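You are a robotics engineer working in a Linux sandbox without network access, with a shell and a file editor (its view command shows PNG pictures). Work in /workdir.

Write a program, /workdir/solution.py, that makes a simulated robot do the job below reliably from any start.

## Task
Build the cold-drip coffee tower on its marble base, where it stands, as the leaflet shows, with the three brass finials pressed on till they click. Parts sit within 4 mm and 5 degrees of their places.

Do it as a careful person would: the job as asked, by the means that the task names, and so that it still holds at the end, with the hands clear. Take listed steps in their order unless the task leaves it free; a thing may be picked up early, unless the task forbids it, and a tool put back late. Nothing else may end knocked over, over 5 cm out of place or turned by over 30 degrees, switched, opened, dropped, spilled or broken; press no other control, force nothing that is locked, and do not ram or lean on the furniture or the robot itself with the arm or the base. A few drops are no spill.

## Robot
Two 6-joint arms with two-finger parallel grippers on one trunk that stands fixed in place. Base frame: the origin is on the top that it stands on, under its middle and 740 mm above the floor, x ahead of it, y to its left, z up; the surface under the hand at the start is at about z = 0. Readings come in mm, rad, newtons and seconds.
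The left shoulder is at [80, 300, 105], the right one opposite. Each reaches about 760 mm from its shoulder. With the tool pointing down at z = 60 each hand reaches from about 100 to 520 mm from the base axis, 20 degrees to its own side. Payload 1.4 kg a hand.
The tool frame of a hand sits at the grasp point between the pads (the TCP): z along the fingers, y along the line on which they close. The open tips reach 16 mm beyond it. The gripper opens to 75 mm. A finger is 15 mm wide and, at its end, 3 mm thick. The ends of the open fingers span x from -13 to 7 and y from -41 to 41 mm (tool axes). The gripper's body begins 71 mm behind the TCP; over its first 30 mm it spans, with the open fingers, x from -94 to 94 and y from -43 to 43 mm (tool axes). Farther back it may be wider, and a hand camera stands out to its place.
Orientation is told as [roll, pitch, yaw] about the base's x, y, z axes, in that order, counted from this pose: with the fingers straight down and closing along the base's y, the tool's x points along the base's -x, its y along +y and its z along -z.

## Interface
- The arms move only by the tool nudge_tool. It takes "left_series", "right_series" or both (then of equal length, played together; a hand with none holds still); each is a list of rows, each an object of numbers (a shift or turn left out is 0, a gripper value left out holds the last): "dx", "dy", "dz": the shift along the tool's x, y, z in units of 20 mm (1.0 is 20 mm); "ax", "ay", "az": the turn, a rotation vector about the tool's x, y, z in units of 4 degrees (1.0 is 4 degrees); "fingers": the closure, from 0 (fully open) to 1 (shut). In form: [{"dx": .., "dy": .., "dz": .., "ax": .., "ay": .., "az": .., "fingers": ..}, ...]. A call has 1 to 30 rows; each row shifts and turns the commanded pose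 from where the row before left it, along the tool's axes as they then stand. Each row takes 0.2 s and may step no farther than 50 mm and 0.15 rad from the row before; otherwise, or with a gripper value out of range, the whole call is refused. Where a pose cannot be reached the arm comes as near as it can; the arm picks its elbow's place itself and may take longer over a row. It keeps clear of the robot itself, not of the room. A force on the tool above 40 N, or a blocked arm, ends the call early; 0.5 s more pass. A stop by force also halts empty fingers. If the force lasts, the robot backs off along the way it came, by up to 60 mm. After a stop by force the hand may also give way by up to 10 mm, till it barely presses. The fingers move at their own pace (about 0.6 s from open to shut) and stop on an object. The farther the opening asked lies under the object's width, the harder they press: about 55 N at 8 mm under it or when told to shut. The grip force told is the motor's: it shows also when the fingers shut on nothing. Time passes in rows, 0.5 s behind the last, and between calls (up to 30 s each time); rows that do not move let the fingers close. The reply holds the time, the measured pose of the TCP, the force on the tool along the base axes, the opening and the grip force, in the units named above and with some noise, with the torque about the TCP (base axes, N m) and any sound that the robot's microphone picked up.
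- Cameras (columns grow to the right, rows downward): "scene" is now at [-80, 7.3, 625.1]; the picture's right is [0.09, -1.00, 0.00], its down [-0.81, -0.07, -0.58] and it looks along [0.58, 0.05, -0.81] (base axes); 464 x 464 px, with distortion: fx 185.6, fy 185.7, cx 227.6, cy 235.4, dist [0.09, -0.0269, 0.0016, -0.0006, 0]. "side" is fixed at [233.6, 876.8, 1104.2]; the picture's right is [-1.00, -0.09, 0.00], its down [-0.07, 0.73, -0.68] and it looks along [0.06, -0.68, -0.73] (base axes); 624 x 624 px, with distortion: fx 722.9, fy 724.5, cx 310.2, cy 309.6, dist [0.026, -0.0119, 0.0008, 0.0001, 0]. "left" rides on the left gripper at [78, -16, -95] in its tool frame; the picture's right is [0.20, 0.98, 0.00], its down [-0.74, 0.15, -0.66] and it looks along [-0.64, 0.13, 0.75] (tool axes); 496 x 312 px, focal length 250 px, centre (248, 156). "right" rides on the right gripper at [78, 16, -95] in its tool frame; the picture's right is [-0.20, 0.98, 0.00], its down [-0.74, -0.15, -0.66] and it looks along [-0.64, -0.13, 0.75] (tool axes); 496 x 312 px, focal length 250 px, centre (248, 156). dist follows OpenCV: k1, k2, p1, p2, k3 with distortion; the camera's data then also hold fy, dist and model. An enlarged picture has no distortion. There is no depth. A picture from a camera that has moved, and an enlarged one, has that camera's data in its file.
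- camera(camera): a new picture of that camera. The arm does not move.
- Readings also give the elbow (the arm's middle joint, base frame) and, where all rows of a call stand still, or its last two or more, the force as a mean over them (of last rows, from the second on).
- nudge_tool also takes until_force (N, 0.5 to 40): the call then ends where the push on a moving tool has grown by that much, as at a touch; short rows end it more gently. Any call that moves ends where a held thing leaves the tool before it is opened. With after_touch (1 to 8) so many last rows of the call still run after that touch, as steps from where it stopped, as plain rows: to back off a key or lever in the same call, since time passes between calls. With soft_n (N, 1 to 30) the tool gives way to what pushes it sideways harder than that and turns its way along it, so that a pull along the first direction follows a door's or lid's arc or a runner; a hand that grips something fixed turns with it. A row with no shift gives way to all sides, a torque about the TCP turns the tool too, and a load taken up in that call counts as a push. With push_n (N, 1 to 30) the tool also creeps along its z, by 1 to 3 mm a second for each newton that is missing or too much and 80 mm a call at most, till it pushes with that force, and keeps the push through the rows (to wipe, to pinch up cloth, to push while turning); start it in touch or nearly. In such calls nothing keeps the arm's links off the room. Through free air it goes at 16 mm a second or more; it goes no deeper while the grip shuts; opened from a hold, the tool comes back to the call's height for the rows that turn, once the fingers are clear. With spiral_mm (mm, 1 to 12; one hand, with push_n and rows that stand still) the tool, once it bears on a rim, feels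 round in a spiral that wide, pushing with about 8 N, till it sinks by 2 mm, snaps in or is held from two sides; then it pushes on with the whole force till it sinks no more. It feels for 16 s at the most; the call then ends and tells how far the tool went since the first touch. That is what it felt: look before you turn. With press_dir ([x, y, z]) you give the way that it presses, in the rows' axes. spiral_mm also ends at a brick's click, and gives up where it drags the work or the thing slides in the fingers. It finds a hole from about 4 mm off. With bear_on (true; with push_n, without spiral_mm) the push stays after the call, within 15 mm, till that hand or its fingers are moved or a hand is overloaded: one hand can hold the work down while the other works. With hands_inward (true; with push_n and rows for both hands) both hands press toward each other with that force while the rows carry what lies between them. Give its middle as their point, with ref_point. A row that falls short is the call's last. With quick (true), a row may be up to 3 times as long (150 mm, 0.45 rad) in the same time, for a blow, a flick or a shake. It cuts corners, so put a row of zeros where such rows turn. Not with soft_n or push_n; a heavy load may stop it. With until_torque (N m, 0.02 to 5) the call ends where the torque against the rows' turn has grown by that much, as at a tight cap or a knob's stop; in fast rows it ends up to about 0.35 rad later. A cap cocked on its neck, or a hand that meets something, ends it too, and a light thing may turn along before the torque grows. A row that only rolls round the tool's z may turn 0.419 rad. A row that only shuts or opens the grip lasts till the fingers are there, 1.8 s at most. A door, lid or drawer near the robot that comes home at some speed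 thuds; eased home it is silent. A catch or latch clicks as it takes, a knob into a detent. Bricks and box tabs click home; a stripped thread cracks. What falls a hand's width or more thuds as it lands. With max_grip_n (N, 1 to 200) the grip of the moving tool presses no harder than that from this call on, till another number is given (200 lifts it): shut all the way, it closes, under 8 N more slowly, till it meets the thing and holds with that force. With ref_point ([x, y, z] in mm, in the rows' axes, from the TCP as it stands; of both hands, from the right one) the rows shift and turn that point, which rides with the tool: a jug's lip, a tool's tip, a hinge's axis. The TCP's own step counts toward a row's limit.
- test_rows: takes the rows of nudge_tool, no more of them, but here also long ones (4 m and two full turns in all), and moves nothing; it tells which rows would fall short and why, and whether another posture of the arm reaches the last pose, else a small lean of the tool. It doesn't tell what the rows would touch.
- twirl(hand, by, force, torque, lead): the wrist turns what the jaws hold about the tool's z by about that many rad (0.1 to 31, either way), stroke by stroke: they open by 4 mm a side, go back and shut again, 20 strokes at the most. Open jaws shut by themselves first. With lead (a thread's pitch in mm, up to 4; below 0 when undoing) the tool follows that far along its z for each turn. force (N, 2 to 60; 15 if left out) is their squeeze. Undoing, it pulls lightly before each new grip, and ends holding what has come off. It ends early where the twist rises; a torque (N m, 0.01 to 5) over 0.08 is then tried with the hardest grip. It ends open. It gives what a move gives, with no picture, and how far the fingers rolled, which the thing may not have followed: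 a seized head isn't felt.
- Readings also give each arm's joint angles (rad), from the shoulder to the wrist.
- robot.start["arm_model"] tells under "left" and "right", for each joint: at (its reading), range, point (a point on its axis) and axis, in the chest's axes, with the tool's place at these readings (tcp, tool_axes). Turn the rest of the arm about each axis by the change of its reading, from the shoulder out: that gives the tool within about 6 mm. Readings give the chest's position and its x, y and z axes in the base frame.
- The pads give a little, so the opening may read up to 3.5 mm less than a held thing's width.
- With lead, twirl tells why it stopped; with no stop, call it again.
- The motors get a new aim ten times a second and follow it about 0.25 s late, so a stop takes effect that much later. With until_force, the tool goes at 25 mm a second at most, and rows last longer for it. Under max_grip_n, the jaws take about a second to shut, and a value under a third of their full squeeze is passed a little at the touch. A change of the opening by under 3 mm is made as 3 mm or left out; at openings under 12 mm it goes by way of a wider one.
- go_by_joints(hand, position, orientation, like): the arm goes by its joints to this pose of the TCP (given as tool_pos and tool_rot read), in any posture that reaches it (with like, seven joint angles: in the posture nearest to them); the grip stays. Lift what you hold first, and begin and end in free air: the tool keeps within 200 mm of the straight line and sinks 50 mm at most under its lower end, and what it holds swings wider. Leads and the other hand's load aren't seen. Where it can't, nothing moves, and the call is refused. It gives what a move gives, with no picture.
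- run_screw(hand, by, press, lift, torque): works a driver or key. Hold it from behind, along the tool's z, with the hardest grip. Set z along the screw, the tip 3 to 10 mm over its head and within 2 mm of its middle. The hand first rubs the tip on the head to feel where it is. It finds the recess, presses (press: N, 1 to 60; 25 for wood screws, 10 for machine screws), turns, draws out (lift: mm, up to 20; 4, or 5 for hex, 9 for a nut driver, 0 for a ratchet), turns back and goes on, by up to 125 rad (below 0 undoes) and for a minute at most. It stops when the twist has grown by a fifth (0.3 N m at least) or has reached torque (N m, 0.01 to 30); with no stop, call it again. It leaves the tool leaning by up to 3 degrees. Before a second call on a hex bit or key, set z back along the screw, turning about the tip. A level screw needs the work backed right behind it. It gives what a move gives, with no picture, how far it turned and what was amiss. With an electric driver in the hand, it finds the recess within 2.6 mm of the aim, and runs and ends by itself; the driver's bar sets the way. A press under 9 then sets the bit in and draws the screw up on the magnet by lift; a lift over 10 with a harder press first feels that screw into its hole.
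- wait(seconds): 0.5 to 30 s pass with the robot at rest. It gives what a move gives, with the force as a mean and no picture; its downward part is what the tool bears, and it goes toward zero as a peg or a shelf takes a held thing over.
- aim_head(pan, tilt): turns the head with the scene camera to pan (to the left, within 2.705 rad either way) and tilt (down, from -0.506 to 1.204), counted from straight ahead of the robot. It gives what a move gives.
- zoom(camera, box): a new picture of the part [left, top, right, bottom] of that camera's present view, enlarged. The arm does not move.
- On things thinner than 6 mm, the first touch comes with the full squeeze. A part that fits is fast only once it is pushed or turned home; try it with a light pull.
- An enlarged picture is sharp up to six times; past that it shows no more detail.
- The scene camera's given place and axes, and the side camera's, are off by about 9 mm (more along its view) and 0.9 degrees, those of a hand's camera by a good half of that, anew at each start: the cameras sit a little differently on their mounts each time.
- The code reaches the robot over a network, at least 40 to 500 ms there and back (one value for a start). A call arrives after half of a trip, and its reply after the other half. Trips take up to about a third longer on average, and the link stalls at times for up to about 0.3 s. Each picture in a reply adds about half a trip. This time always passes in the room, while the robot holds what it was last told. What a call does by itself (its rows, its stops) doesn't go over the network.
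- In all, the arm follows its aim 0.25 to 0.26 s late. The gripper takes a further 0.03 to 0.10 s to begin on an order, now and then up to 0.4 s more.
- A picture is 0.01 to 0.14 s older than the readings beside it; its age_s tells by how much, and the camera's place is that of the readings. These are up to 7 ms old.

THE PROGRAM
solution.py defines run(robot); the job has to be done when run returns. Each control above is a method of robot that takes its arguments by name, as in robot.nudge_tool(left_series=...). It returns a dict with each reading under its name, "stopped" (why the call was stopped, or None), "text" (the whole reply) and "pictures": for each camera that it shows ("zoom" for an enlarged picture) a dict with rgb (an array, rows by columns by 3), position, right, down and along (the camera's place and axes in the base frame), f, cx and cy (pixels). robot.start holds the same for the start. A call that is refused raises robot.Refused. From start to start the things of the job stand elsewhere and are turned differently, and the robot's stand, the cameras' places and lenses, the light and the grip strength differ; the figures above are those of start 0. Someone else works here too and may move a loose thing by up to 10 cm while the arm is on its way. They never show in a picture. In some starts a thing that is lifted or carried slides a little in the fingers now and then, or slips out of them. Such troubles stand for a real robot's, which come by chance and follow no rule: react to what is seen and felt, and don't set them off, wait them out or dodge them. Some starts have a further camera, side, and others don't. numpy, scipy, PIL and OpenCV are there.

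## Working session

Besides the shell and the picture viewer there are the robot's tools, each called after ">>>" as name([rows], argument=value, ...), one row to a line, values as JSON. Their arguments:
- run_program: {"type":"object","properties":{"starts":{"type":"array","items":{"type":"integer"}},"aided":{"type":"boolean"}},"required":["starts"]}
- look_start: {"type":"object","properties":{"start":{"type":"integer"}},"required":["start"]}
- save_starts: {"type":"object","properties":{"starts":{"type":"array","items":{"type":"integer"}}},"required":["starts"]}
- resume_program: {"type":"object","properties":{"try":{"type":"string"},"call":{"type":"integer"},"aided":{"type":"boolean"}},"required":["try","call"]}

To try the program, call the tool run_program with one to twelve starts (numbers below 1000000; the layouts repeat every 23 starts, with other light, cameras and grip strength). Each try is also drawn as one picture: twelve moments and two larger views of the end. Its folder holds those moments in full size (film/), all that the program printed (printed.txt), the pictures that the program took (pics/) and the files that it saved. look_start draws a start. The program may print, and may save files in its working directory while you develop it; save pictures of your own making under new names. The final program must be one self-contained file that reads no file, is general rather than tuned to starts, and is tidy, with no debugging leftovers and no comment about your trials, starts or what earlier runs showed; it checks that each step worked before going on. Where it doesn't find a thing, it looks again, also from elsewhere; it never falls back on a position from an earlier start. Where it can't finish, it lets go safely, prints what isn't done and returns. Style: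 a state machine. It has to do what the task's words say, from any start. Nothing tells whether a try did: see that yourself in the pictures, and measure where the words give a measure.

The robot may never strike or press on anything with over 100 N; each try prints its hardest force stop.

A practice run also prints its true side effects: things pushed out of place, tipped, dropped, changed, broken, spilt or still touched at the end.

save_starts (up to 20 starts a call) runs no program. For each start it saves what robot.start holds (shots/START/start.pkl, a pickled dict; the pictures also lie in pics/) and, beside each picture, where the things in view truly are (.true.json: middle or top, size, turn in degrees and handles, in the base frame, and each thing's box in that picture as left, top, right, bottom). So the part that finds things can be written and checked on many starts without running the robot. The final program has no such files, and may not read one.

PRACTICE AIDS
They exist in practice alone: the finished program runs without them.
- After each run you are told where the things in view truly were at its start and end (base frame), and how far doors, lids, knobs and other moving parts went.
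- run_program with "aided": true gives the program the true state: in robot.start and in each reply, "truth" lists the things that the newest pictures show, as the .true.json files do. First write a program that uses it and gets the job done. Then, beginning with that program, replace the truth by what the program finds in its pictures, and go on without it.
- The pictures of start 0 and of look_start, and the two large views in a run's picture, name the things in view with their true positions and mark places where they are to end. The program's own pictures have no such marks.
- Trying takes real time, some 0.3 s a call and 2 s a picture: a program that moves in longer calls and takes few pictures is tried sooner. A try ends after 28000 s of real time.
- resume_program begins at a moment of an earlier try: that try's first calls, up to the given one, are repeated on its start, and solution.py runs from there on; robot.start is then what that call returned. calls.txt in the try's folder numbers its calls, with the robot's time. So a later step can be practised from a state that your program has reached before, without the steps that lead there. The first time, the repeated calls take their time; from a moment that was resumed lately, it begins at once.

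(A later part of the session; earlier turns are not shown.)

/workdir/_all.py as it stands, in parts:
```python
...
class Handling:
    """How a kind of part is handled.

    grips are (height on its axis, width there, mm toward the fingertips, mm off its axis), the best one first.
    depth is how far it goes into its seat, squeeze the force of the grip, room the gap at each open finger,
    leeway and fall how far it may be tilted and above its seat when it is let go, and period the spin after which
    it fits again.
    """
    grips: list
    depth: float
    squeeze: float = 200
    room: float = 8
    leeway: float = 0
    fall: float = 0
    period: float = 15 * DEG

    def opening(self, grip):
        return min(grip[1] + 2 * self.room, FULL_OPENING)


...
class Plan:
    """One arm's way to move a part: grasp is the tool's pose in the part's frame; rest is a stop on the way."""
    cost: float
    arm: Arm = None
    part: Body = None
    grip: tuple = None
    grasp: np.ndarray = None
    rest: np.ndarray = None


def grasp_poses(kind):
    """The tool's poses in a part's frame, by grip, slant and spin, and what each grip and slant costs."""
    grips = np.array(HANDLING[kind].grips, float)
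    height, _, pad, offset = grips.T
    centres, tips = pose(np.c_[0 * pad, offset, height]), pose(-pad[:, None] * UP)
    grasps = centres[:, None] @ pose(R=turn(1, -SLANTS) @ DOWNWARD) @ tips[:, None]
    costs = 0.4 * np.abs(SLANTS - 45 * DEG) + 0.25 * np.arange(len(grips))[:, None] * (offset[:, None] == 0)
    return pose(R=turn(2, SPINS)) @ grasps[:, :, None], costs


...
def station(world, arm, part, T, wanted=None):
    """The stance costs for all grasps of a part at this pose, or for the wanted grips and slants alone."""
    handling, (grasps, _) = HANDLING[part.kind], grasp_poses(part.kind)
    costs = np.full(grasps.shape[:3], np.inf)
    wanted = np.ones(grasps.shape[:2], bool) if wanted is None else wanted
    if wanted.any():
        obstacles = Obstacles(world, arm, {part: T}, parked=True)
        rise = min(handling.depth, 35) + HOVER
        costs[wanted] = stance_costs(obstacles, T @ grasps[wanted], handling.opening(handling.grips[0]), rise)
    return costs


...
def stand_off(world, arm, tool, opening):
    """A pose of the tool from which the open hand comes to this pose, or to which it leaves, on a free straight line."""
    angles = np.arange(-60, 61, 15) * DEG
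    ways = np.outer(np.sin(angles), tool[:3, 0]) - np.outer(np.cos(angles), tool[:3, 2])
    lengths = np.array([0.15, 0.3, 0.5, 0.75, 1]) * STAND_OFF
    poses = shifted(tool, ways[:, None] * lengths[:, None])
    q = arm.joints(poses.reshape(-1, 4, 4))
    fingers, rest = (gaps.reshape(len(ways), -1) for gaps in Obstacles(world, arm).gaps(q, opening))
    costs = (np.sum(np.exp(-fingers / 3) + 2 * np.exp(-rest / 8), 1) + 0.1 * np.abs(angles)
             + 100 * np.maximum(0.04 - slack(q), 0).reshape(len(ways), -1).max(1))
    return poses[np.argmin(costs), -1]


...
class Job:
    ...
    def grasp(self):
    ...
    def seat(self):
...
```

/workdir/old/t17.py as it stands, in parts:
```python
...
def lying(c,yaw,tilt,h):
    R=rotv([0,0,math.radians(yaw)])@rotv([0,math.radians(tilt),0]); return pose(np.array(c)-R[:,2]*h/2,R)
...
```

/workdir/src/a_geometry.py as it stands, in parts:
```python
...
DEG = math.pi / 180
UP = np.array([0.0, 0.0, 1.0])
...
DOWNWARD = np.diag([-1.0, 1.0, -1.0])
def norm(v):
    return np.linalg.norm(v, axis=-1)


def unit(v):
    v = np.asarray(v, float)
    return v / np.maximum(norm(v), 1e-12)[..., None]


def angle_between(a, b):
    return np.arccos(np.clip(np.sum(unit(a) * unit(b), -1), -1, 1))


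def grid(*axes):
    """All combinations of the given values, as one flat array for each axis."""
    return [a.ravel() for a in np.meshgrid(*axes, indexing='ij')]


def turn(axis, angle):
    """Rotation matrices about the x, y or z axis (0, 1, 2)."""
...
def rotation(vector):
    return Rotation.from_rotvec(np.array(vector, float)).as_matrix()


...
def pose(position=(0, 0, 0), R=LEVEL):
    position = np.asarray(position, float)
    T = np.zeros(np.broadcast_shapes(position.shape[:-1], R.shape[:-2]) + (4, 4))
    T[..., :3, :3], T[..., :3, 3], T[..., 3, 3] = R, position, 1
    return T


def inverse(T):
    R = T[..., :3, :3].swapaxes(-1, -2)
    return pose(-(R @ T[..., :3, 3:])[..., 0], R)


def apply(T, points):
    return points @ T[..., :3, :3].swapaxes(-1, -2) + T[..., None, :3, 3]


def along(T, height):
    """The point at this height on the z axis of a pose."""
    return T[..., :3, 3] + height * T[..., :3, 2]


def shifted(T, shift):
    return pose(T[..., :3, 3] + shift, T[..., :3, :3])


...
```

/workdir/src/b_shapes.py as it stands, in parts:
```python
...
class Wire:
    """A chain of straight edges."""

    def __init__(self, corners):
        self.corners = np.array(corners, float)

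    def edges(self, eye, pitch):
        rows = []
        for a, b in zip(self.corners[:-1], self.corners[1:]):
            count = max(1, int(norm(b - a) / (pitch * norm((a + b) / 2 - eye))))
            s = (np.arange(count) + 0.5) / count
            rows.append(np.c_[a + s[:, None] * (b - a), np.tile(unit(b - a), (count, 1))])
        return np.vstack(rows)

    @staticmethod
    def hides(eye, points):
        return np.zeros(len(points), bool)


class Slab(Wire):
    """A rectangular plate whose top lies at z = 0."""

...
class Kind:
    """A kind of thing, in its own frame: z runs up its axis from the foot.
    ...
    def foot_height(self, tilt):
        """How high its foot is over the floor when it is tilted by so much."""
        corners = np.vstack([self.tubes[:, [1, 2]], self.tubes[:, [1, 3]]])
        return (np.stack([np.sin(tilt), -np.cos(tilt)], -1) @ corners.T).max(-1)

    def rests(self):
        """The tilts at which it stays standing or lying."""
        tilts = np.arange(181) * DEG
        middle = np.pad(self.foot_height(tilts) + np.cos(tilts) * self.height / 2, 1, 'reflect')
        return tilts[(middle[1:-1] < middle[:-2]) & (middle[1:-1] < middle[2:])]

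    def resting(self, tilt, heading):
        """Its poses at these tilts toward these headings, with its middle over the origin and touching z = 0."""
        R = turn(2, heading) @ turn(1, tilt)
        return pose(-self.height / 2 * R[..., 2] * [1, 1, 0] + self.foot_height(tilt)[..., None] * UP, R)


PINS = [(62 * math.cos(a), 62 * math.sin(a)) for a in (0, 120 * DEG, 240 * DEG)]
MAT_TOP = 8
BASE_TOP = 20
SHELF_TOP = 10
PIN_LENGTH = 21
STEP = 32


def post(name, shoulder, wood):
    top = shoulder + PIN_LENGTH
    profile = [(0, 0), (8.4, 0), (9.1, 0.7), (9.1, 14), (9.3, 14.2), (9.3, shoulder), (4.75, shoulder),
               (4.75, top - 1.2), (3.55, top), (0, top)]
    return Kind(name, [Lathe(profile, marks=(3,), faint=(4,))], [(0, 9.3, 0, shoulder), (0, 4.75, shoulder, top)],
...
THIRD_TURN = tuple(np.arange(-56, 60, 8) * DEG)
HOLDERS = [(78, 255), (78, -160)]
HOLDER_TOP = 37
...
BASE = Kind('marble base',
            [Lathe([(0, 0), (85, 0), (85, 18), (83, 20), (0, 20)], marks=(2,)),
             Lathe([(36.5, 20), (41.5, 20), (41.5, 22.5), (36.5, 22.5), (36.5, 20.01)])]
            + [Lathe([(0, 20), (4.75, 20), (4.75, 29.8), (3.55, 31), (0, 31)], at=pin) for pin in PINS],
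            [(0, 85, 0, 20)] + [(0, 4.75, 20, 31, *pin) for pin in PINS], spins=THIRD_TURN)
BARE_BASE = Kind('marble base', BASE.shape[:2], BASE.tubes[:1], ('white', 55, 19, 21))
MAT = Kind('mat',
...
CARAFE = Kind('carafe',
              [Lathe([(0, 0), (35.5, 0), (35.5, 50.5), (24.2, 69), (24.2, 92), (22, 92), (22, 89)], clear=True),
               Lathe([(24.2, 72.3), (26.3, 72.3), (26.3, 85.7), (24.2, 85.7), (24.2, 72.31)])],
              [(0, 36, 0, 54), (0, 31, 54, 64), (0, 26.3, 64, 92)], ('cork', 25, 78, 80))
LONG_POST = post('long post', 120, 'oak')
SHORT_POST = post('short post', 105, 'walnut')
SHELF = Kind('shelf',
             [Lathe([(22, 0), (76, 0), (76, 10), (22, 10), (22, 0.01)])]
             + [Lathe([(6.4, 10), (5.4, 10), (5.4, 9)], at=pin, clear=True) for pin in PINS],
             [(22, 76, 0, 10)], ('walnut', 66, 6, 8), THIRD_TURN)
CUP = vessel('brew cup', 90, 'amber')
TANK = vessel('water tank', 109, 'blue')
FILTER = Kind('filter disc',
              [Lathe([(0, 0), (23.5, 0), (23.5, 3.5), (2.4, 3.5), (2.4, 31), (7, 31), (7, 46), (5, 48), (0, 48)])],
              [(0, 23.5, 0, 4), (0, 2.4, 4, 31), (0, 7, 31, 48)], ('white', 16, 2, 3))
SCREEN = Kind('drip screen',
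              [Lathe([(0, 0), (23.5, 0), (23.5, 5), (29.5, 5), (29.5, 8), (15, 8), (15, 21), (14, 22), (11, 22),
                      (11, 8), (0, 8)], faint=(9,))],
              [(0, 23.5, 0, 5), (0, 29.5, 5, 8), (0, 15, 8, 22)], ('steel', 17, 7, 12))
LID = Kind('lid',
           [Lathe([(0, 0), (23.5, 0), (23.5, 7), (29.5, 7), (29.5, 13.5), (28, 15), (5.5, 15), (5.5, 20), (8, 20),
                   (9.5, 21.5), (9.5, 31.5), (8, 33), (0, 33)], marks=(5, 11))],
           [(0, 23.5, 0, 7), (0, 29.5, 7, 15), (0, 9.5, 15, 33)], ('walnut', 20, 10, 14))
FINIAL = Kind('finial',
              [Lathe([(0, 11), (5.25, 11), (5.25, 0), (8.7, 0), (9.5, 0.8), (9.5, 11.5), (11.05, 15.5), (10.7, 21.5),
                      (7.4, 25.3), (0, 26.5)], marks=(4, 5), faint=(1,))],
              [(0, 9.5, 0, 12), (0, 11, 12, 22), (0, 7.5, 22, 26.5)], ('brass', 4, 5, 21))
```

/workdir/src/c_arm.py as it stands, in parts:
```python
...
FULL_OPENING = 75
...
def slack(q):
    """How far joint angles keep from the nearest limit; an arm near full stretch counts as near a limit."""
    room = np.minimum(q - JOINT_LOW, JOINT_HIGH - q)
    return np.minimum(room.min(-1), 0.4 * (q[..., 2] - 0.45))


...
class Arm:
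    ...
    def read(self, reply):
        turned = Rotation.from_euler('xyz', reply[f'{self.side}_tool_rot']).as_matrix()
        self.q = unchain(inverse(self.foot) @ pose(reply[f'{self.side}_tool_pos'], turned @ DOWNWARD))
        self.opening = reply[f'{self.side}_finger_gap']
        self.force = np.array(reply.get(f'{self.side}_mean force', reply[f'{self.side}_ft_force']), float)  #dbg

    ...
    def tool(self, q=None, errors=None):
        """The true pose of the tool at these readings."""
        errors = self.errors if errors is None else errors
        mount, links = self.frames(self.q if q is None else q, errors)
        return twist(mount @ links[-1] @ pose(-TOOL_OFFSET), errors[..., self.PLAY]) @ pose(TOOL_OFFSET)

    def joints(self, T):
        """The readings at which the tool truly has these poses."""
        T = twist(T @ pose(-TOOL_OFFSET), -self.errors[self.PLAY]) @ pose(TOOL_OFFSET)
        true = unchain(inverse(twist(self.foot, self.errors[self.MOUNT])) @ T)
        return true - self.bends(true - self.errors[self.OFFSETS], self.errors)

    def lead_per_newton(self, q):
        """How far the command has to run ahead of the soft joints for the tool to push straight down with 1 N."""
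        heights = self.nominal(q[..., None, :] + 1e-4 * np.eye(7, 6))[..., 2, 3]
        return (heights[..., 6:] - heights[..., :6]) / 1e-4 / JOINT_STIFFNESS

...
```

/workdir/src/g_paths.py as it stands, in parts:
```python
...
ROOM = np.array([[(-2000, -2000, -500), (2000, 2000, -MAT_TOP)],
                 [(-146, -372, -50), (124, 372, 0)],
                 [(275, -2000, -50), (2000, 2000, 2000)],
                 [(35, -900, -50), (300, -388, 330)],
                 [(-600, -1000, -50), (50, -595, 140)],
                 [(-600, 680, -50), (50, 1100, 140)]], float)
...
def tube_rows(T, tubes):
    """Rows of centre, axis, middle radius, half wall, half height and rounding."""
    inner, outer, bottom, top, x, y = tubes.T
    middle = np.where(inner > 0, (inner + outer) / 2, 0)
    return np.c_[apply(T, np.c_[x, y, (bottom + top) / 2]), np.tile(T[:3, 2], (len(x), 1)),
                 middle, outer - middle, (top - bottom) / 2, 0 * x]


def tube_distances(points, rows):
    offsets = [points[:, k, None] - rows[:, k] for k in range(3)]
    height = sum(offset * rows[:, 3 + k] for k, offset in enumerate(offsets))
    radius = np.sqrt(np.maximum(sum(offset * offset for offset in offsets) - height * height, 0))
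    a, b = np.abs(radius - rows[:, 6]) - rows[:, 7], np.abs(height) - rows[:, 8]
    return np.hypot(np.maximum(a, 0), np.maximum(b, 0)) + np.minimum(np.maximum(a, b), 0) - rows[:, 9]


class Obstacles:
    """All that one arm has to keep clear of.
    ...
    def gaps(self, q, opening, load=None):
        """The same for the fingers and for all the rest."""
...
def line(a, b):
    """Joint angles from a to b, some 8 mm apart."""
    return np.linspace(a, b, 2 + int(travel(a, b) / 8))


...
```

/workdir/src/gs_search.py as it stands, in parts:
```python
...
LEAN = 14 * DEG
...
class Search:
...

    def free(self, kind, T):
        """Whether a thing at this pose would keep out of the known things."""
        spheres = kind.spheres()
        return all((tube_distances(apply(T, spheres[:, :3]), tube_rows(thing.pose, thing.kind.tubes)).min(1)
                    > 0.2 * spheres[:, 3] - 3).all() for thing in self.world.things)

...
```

```bash
cd /workdir && cp -r src old/src_2 && cat > src/i_grasps.py <<'EOF'
# ------------------------------------------------------------------------------------------------------ grasps

SLANT_STEP = 5 * DEG
SLANTS = np.arange(-180 * DEG, 179 * DEG, SLANT_STEP)
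SPINS = np.arange(0, 359 * DEG, 15 * DEG)
HOVER = 14
STAND_OFF = 40


@dataclass
class Handling:
    """How a kind of part is handled.

    grips are (height on its axis, width there, mm toward the fingertips, mm off its axis), the best one first.
    depth is how far it goes into its seat, squeeze the force of the grip, room the gap at each open finger,
    leeway and fall how far it may be tilted and above its seat when it is let go, period the spin after which
    it fits again, and press the most force that it may take to snap it home.
    """
    grips: list
    depth: float
    squeeze: float = 200
    room: float = 8
    leeway: float = 0
    fall: float = 0
    period: float = SPINS[1]
    press: float = 0

    @property
    def opening(self):
        return min(self.grips[0][1] + 2 * self.room, FULL_OPENING)

    @property
    def rise(self):
        return min(self.depth, 35) + HOVER

    def holds(self, opening):
        """Whether shut fingers that read this opening have the part by its grip."""
        return -7 < opening - self.grips[0][1] < 4


POST_HANDLING = Handling([(height, 18.6, 3, 0) for height in (58, 75, 92)], depth=11)
HANDLING = {
    CARAFE: Handling([(80, 52.6, 5, 0)], depth=3, squeeze=30, room=10),
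    LONG_POST: POST_HANDLING,
    SHORT_POST: POST_HANDLING,
    SHELF: Handling([(8, 57, 8, 47), (8, 57, 8, -47)], depth=PIN_LENGTH, room=7.5, period=120 * DEG),
    CUP: Handling([(70, 56, 0, 0)], depth=STEP, squeeze=30, room=9),
    FILTER: Handling([(43, 14, 9, 0)], depth=55, room=5, fall=6),
    SCREEN: Handling([(21, 30, 9, 0)], depth=5),
    FINIAL: Handling([(17, 22, 8, 0)], depth=11, press=26),
    TANK: Handling([(68, 56, 0, 0), (88, 56, 0, 0)], depth=STEP, squeeze=30, room=9),
    LID: Handling([(28, 19, 8, 0)], depth=7, leeway=16 * DEG),
}


def putting_by(kind):
    """The handling for setting a part down on its way; it may be tilted so far that its far end drops a little."""
    leeway = min(math.atan(11 / max(kind.radius, kind.height / 2)), 21 * DEG)
    return replace(HANDLING[kind], depth=0, leeway=leeway, fall=0, period=SPINS[1], press=0)


@dataclass
class Plan:
    """One arm's way to move a part: grasp is the tool's pose in the part's frame; rest is a stop on the way."""
    cost: float = np.inf
    arm: Arm = None
    part: Body = None
    grasp: np.ndarray = None
    rest: np.ndarray = None


def cheapest(plans):
    """The best of the plans, or None if none of them can be done."""
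    return min((plan for plan in plans if np.isfinite(plan.cost)), key=lambda plan: plan.cost, default=None)


def grasp_poses(kind):
    """The tool's poses in a part's frame, by grip, slant and spin, and what each grip and slant costs."""
    grips = np.array(HANDLING[kind].grips, float)
    height, _, pad, offset = grips.T
    centres, tips = pose(np.c_[0 * pad, offset, height]), pose(-pad[:, None] * UP)
    grasps = centres[:, None] @ pose(R=turn(1, -SLANTS) @ DOWNWARD) @ tips[:, None]
    costs = 0.4 * np.abs(SLANTS - 45 * DEG) + 0.25 * np.arange(len(grips))[:, None] * (offset[:, None] == 0)
    return pose(R=turn(2, SPINS)) @ grasps[:, :, None], costs


def stance_costs(obstacles, tools, opening, rise, press=0):
    """What it costs the arm to work at these tool poses, rise mm above them and pressing down; inf where it can't."""
    arm, shape, tools = obstacles.arm, tools.shape[:-2], tools.reshape(-1, 4, 4)
    costs = np.full(len(tools), np.inf)
    q = arm.joints(tools)
    lead = press * arm.lead_per_newton(q) if press else 0 * q
    room = np.min([slack(q), slack(arm.joints(shifted(tools, rise * UP))), slack(q + lead) + 0.04], 0)
    lowest = apply(tools, arm.bulk[:, :3])[..., 2] - arm.bulk[:, 3]
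    able = np.flatnonzero((room > 0.025) & (lowest.min(1) > 0))
    if len(able):
        fingers, rest = obstacles.gaps(q[able], opening)
        cost = (0.04 / (room[able] - 0.01) + 1.5 * np.exp(-fingers / 3) + 3 * np.exp(-rest / 10)
                + 0.15 * np.sum(q[able, 4:] ** 2, 1) + 2 * np.abs(lead[able]).max(1))
        costs[able] = np.where((fingers > 0) & (rest > 2), cost, np.inf)
    return costs.reshape(shape)


def station(world, arm, part, T, wanted=None, press=0):
    """The stance costs for all grasps of a part at this pose, or for the wanted grips and slants alone."""
    handling, (grasps, _) = HANDLING[part.kind], grasp_poses(part.kind)
    costs = np.full(grasps.shape[:3], np.inf)
    wanted = np.ones(grasps.shape[:2], bool) if wanted is None else wanted
    if wanted.any():
        obstacles = Obstacles(world, arm, {part: T}, parked=True, wary=False)
        costs[wanted] = stance_costs(obstacles, T @ grasps[wanted], handling.opening, handling.rise, press)
    return costs


def arrival(world, arm, part, seat, handling):
    """What it costs to bring a part in each grasp to a seat: it may be spun on the way, and tilted a little."""
    costs = station(world, arm, part, shifted(seat, handling.fall * UP), press=handling.press)
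    costs = np.min([np.roll(costs, k, 2) for k in range(0, len(SPINS), round(handling.period / SPINS[1]))], 0)
    reach = int(handling.leeway / SLANT_STEP)
    return np.min([np.roll(costs, k, 1) + 0.5 * abs(k) for k in range(-reach, reach + 1)], 0)


def best_grasp(world, arm, part, onward, failed, rest=None):
    """The plan for the grasp that costs least, with what it costs onward; grasps like the failed ones cost more."""
    grasps, preference = grasp_poses(part.kind)
    costs = onward + preference[..., None] + station(world, arm, part, part.pose, np.isfinite(onward).any(2))
    for plan in failed:
        if plan.arm is arm and plan.part is part:
            costs += 0.7 * np.exp(-np.square(angle_between(grasps[..., :3, 2], plan.grasp[:3, 2]) / (20 * DEG)))
    index = np.unravel_index(np.argmin(costs), costs.shape)
    return Plan(costs[index], arm, part, grasps[index], rest)


def plan_move(world, parts, seat, failed):
    """The cheapest way to bring one of these parts, all of one kind, straight to the seat; None if there is none."""
    plans = []
    for arm in world.arms:
        onward = arrival(world, arm, parts[0], seat, HANDLING[parts[0].kind])
        plans += [best_grasp(world, arm, part, onward, failed) for part in parts]
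    return cheapest(plans)


def resting_places(world, part):
    """Poses in which a part can be put by: at free spots of the table, and on empty holders if it is wide and flat."""
    kind, site = part.kind, world.mat.pose
    taken = np.vstack([tube_rows(thing.pose, thing.kind.tubes) for thing in world.things if thing is not part])
    spots = np.transpose(grid(np.arange(-230, 100, 15), np.arange(-345, 346, 15)))
    off_mat = np.maximum(ROOM[1, 0, :2] - spots, spots - ROOM[1, 1, :2]).max(1)
    spots = apply(site, np.c_[spots, -MAT_TOP * (off_mat > 0)])
    room = np.minimum(tube_distances(spots + 20 * UP, taken).min(1), 2 * np.abs(off_mat)).clip(None, 110)
    places = []
    for handy in ((230, 0, 0), (330, 250, 0), (330, -250, 0)):
        best = np.argmax(room - 0.3 * norm(spots - handy))
        if room[best] > max(kind.radius, kind.height / 2) + 10:
            places += list(shifted(kind.stances(8), spots[best]))
    if kind in (LID, SCREEN):
        tops = site @ pose([(*at, HOLDER_TOP) for at in HOLDERS])
        places += [top for top in tops if tube_distances(along(top, 8)[None], taken).min() > 22]
    return places


def stopovers(world, part, seat):
    """Yields the resting places for a part, each with what it costs to take it on from there to its seat."""
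    onward = {arm: arrival(world, arm, part, seat, HANDLING[part.kind]) for arm in world.arms}
    for rest in resting_places(world, part):
        yield rest, min((costs + station(world, arm, part, rest, np.isfinite(costs).any(2))).min()
                        for arm, costs in onward.items())


def plan_detour(world, part, seat, failed):
    """The cheapest way to put a part by so that a new grasp takes it to its seat; None if there is none."""
    return cheapest(best_grasp(world, arm, part, cost + arrival(world, arm, part, rest, putting_by(part.kind)), failed, rest)
                    for rest, cost in stopovers(world, part, seat) if np.isfinite(cost) for arm in world.arms)


def plan_placing(world, arm, seat, handling):
    """What it costs the arm to set what it holds on a seat, and the best pose for it, seen from the seat."""
    part, R = arm.held, seat[:3, :3]
    reach = int(handling.leeway / (2 * DEG))
    spins, tilts = grid(np.arange(0, 359 * DEG, handling.period), np.arange(-reach, reach + 1) * 2 * DEG)
    turns = turn(2, spins) @ rotation(tilts[:, None] * unit(part.local[1, :3] * [1, 1, 0]))
    lifts = (part.kind.foot_height(angle_between((R @ turns)[..., 2], UP))
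             - part.kind.foot_height(angle_between(R[:, 2], UP)))
    fits = pose(lifts[:, None] * R[2], turns)
    tools = shifted(seat @ fits, handling.fall * UP) @ inverse(part.local)
    costs = stance_costs(Obstacles(world, arm, parked=True, wary=False), tools, arm.opening + handling.room,
                         handling.depth - handling.fall + HOVER / 2, handling.press)
    costs += 0.15 * np.abs(tilts) / DEG
    return costs.min(), fits[np.argmin(costs)]


def plan_putting_by(world, plan, seat):
    """The plan changed so that what its arm holds is set down, best where it can be taken on; None if it can't be."""
    handling = putting_by(plan.part.kind)
    return cheapest(replace(plan, cost=min(cost, 30) + plan_placing(world, plan.arm, rest, handling)[0], rest=rest)
                    for rest, cost in stopovers(world, plan.part, seat))


def stand_off(world, arm, tool, opening):
    """A pose of the tool from which the open hand comes to this pose, or to which it leaves, on a free straight line."""
    angles = np.arange(-60, 61, 15) * DEG
    ways = np.outer(np.sin(angles), tool[:3, 0]) - np.outer(np.cos(angles), tool[:3, 2])
    lengths = np.array([0.15, 0.3, 0.5, 0.75, 1]) * STAND_OFF
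    poses = shifted(tool, ways[:, None] * lengths[:, None])
    q = arm.joints(poses.reshape(-1, 4, 4))
    fingers, rest = (gaps.reshape(len(ways), -1) for gaps in Obstacles(world, arm, wary=False).gaps(q, opening))
    costs = (np.sum(np.exp(-fingers / 3) + 2 * np.exp(-rest / 8), 1) + 0.1 * np.abs(angles)
             + 100 * np.maximum(0.04 - slack(q), 0).reshape(len(ways), -1).max(1))
    return poses[np.argmin(costs), -1]


EOF
python - <<'EOF'
import re
p='/workdir/src/b_shapes.py'; s=open(p).read()
old=s[s.index('    def rests(self):'):s.index('PINS = [')]
new='''    def resting(self, tilt, heading):
        """Its poses at these tilts toward these headings, with its middle over the origin and touching z = 0."""
        R = turn(2, heading) @ turn(1, tilt)
        return pose(-self.height / 2 * R[..., 2] * [1, 1, 0] + self.foot_height(tilt)[..., None] * UP, R)

    def stances(self, headings):
        """The poses in which it stays standing or, toward so many headings, lying."""
        if len(self.spins) > 1:
            return self.resting(np.zeros(len(self.spins)), np.array(self.spins))
        tilts = np.arange(181) * DEG
        middle = np.pad(self.foot_height(tilts) + np.cos(tilts) * self.height / 2, 1, 'reflect')
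        steady = tilts[(middle[1:-1] < middle[:-2]) & (middle[1:-1] < middle[2:])]
        tilt, heading = grid(steady, np.arange(headings) * 2 * math.pi / headings)
        distinct = (np.sin(tilt) > 0.1) | (heading == 0)
        return self.resting(tilt[distinct], heading[distinct])


'''
s=s.replace(old,new)
s=s.replace("BARE_BASE = Kind('marble base', BASE.shape[:2], BASE.tubes[:1], ('white', 55, 19, 21))","BARE_BASE = Kind('marble base', BASE.shape[:2], BASE.tubes[:1], ('white', 55, 19, 21), THIRD_TURN)")
open(p,'w').write(s)
p='/workdir/src/gs_search.py'; s=open(p).read()
old=s[s.index('    @staticmethod\n    def stances'):s.index('    def free(self')]
new='''    @staticmethod
    def stances(kind):
        """The poses, over the origin, in which a thing of this kind may rest or lean."""
        leaning = kind.resting(np.full(8, LEAN), np.arange(8) * math.pi / 4)
        return kind.stances(24) if len(kind.spins) > 1 else np.vstack([leaning, kind.stances(24)])

'''
s=s.replace(old,new)
if not s.endswith('\n\n\n'): s=s.rstrip('\n')+'\n\n\n'
open(p,'w').write(s)
EOF
for f in src/*.py; do tail -c 30 $f | od -c | tail -3 | head -2 | tr -d '\n' | cut -c1-150; echo " $f"; done
```

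```text
0000000   ,       r   i   s   e   ,       t   i   l   t   ,       t   i0000020   l   t   ,       s   p   i   n   ]   )   )  \n  \n  \n
 src/a_geometry.py
0000000   6   .   5   )   ]   ,       (   '   b   r   a   s   s   '   ,0000020       4   ,       5   ,       2   1   )   )  \n  \n  \n
 src/b_shapes.py
0000000   ,       W   i   r   e   (   e   d   g   e       *       [   10000020   ,       -   1   ,       1   ]   )   ]   )  \n  \n  \n
 src/c_arm.py
0000000   i   g   h   t   s   =   c   o   u   n   t   s   )   ,       s0000020   u   m   (   c   o   u   n   t   s   )   )  \n  \n  \n
 src/d_view.py
0000000   l   e   a   r   (   )  \n                                   s0000020   e   l   f   .   r   e   a   d   (   n   o   w   )  \n
 src/e_world.py
0000000       c   o   s   t   [   b   e   s   t   ]       <       1   00000020   0       e   l   s   e       N   o   n   e  \n  \n  \n
 src/g_paths.py
0000000   r   e   ,       T   )  \n                                   r0000020   e   t   u   r   n       f   o   u   n   d  \n  \n  \n
 src/gs_search.py
0000000   r   e   s   [   :   ,       :   3   ]   )   ,       s   p   h0000020   e   r   e   s   [   :   ,       3   ]   ]  \n  \n  \n
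 src/h_hands.py
0000000   p   o   s   e   s   [   n   p   .   a   r   g   m   i   n   (0000020   c   o   s   t   s   )   ,       -   1   ]  \n  \n  \n
 src/i_grasps.py
0000000   o   b       =       J   o   b   (   r   o   b   o   t   )  \n0000020                   j   o   b   .   r   u   n   (   )  \n
 src/k_job.py
```

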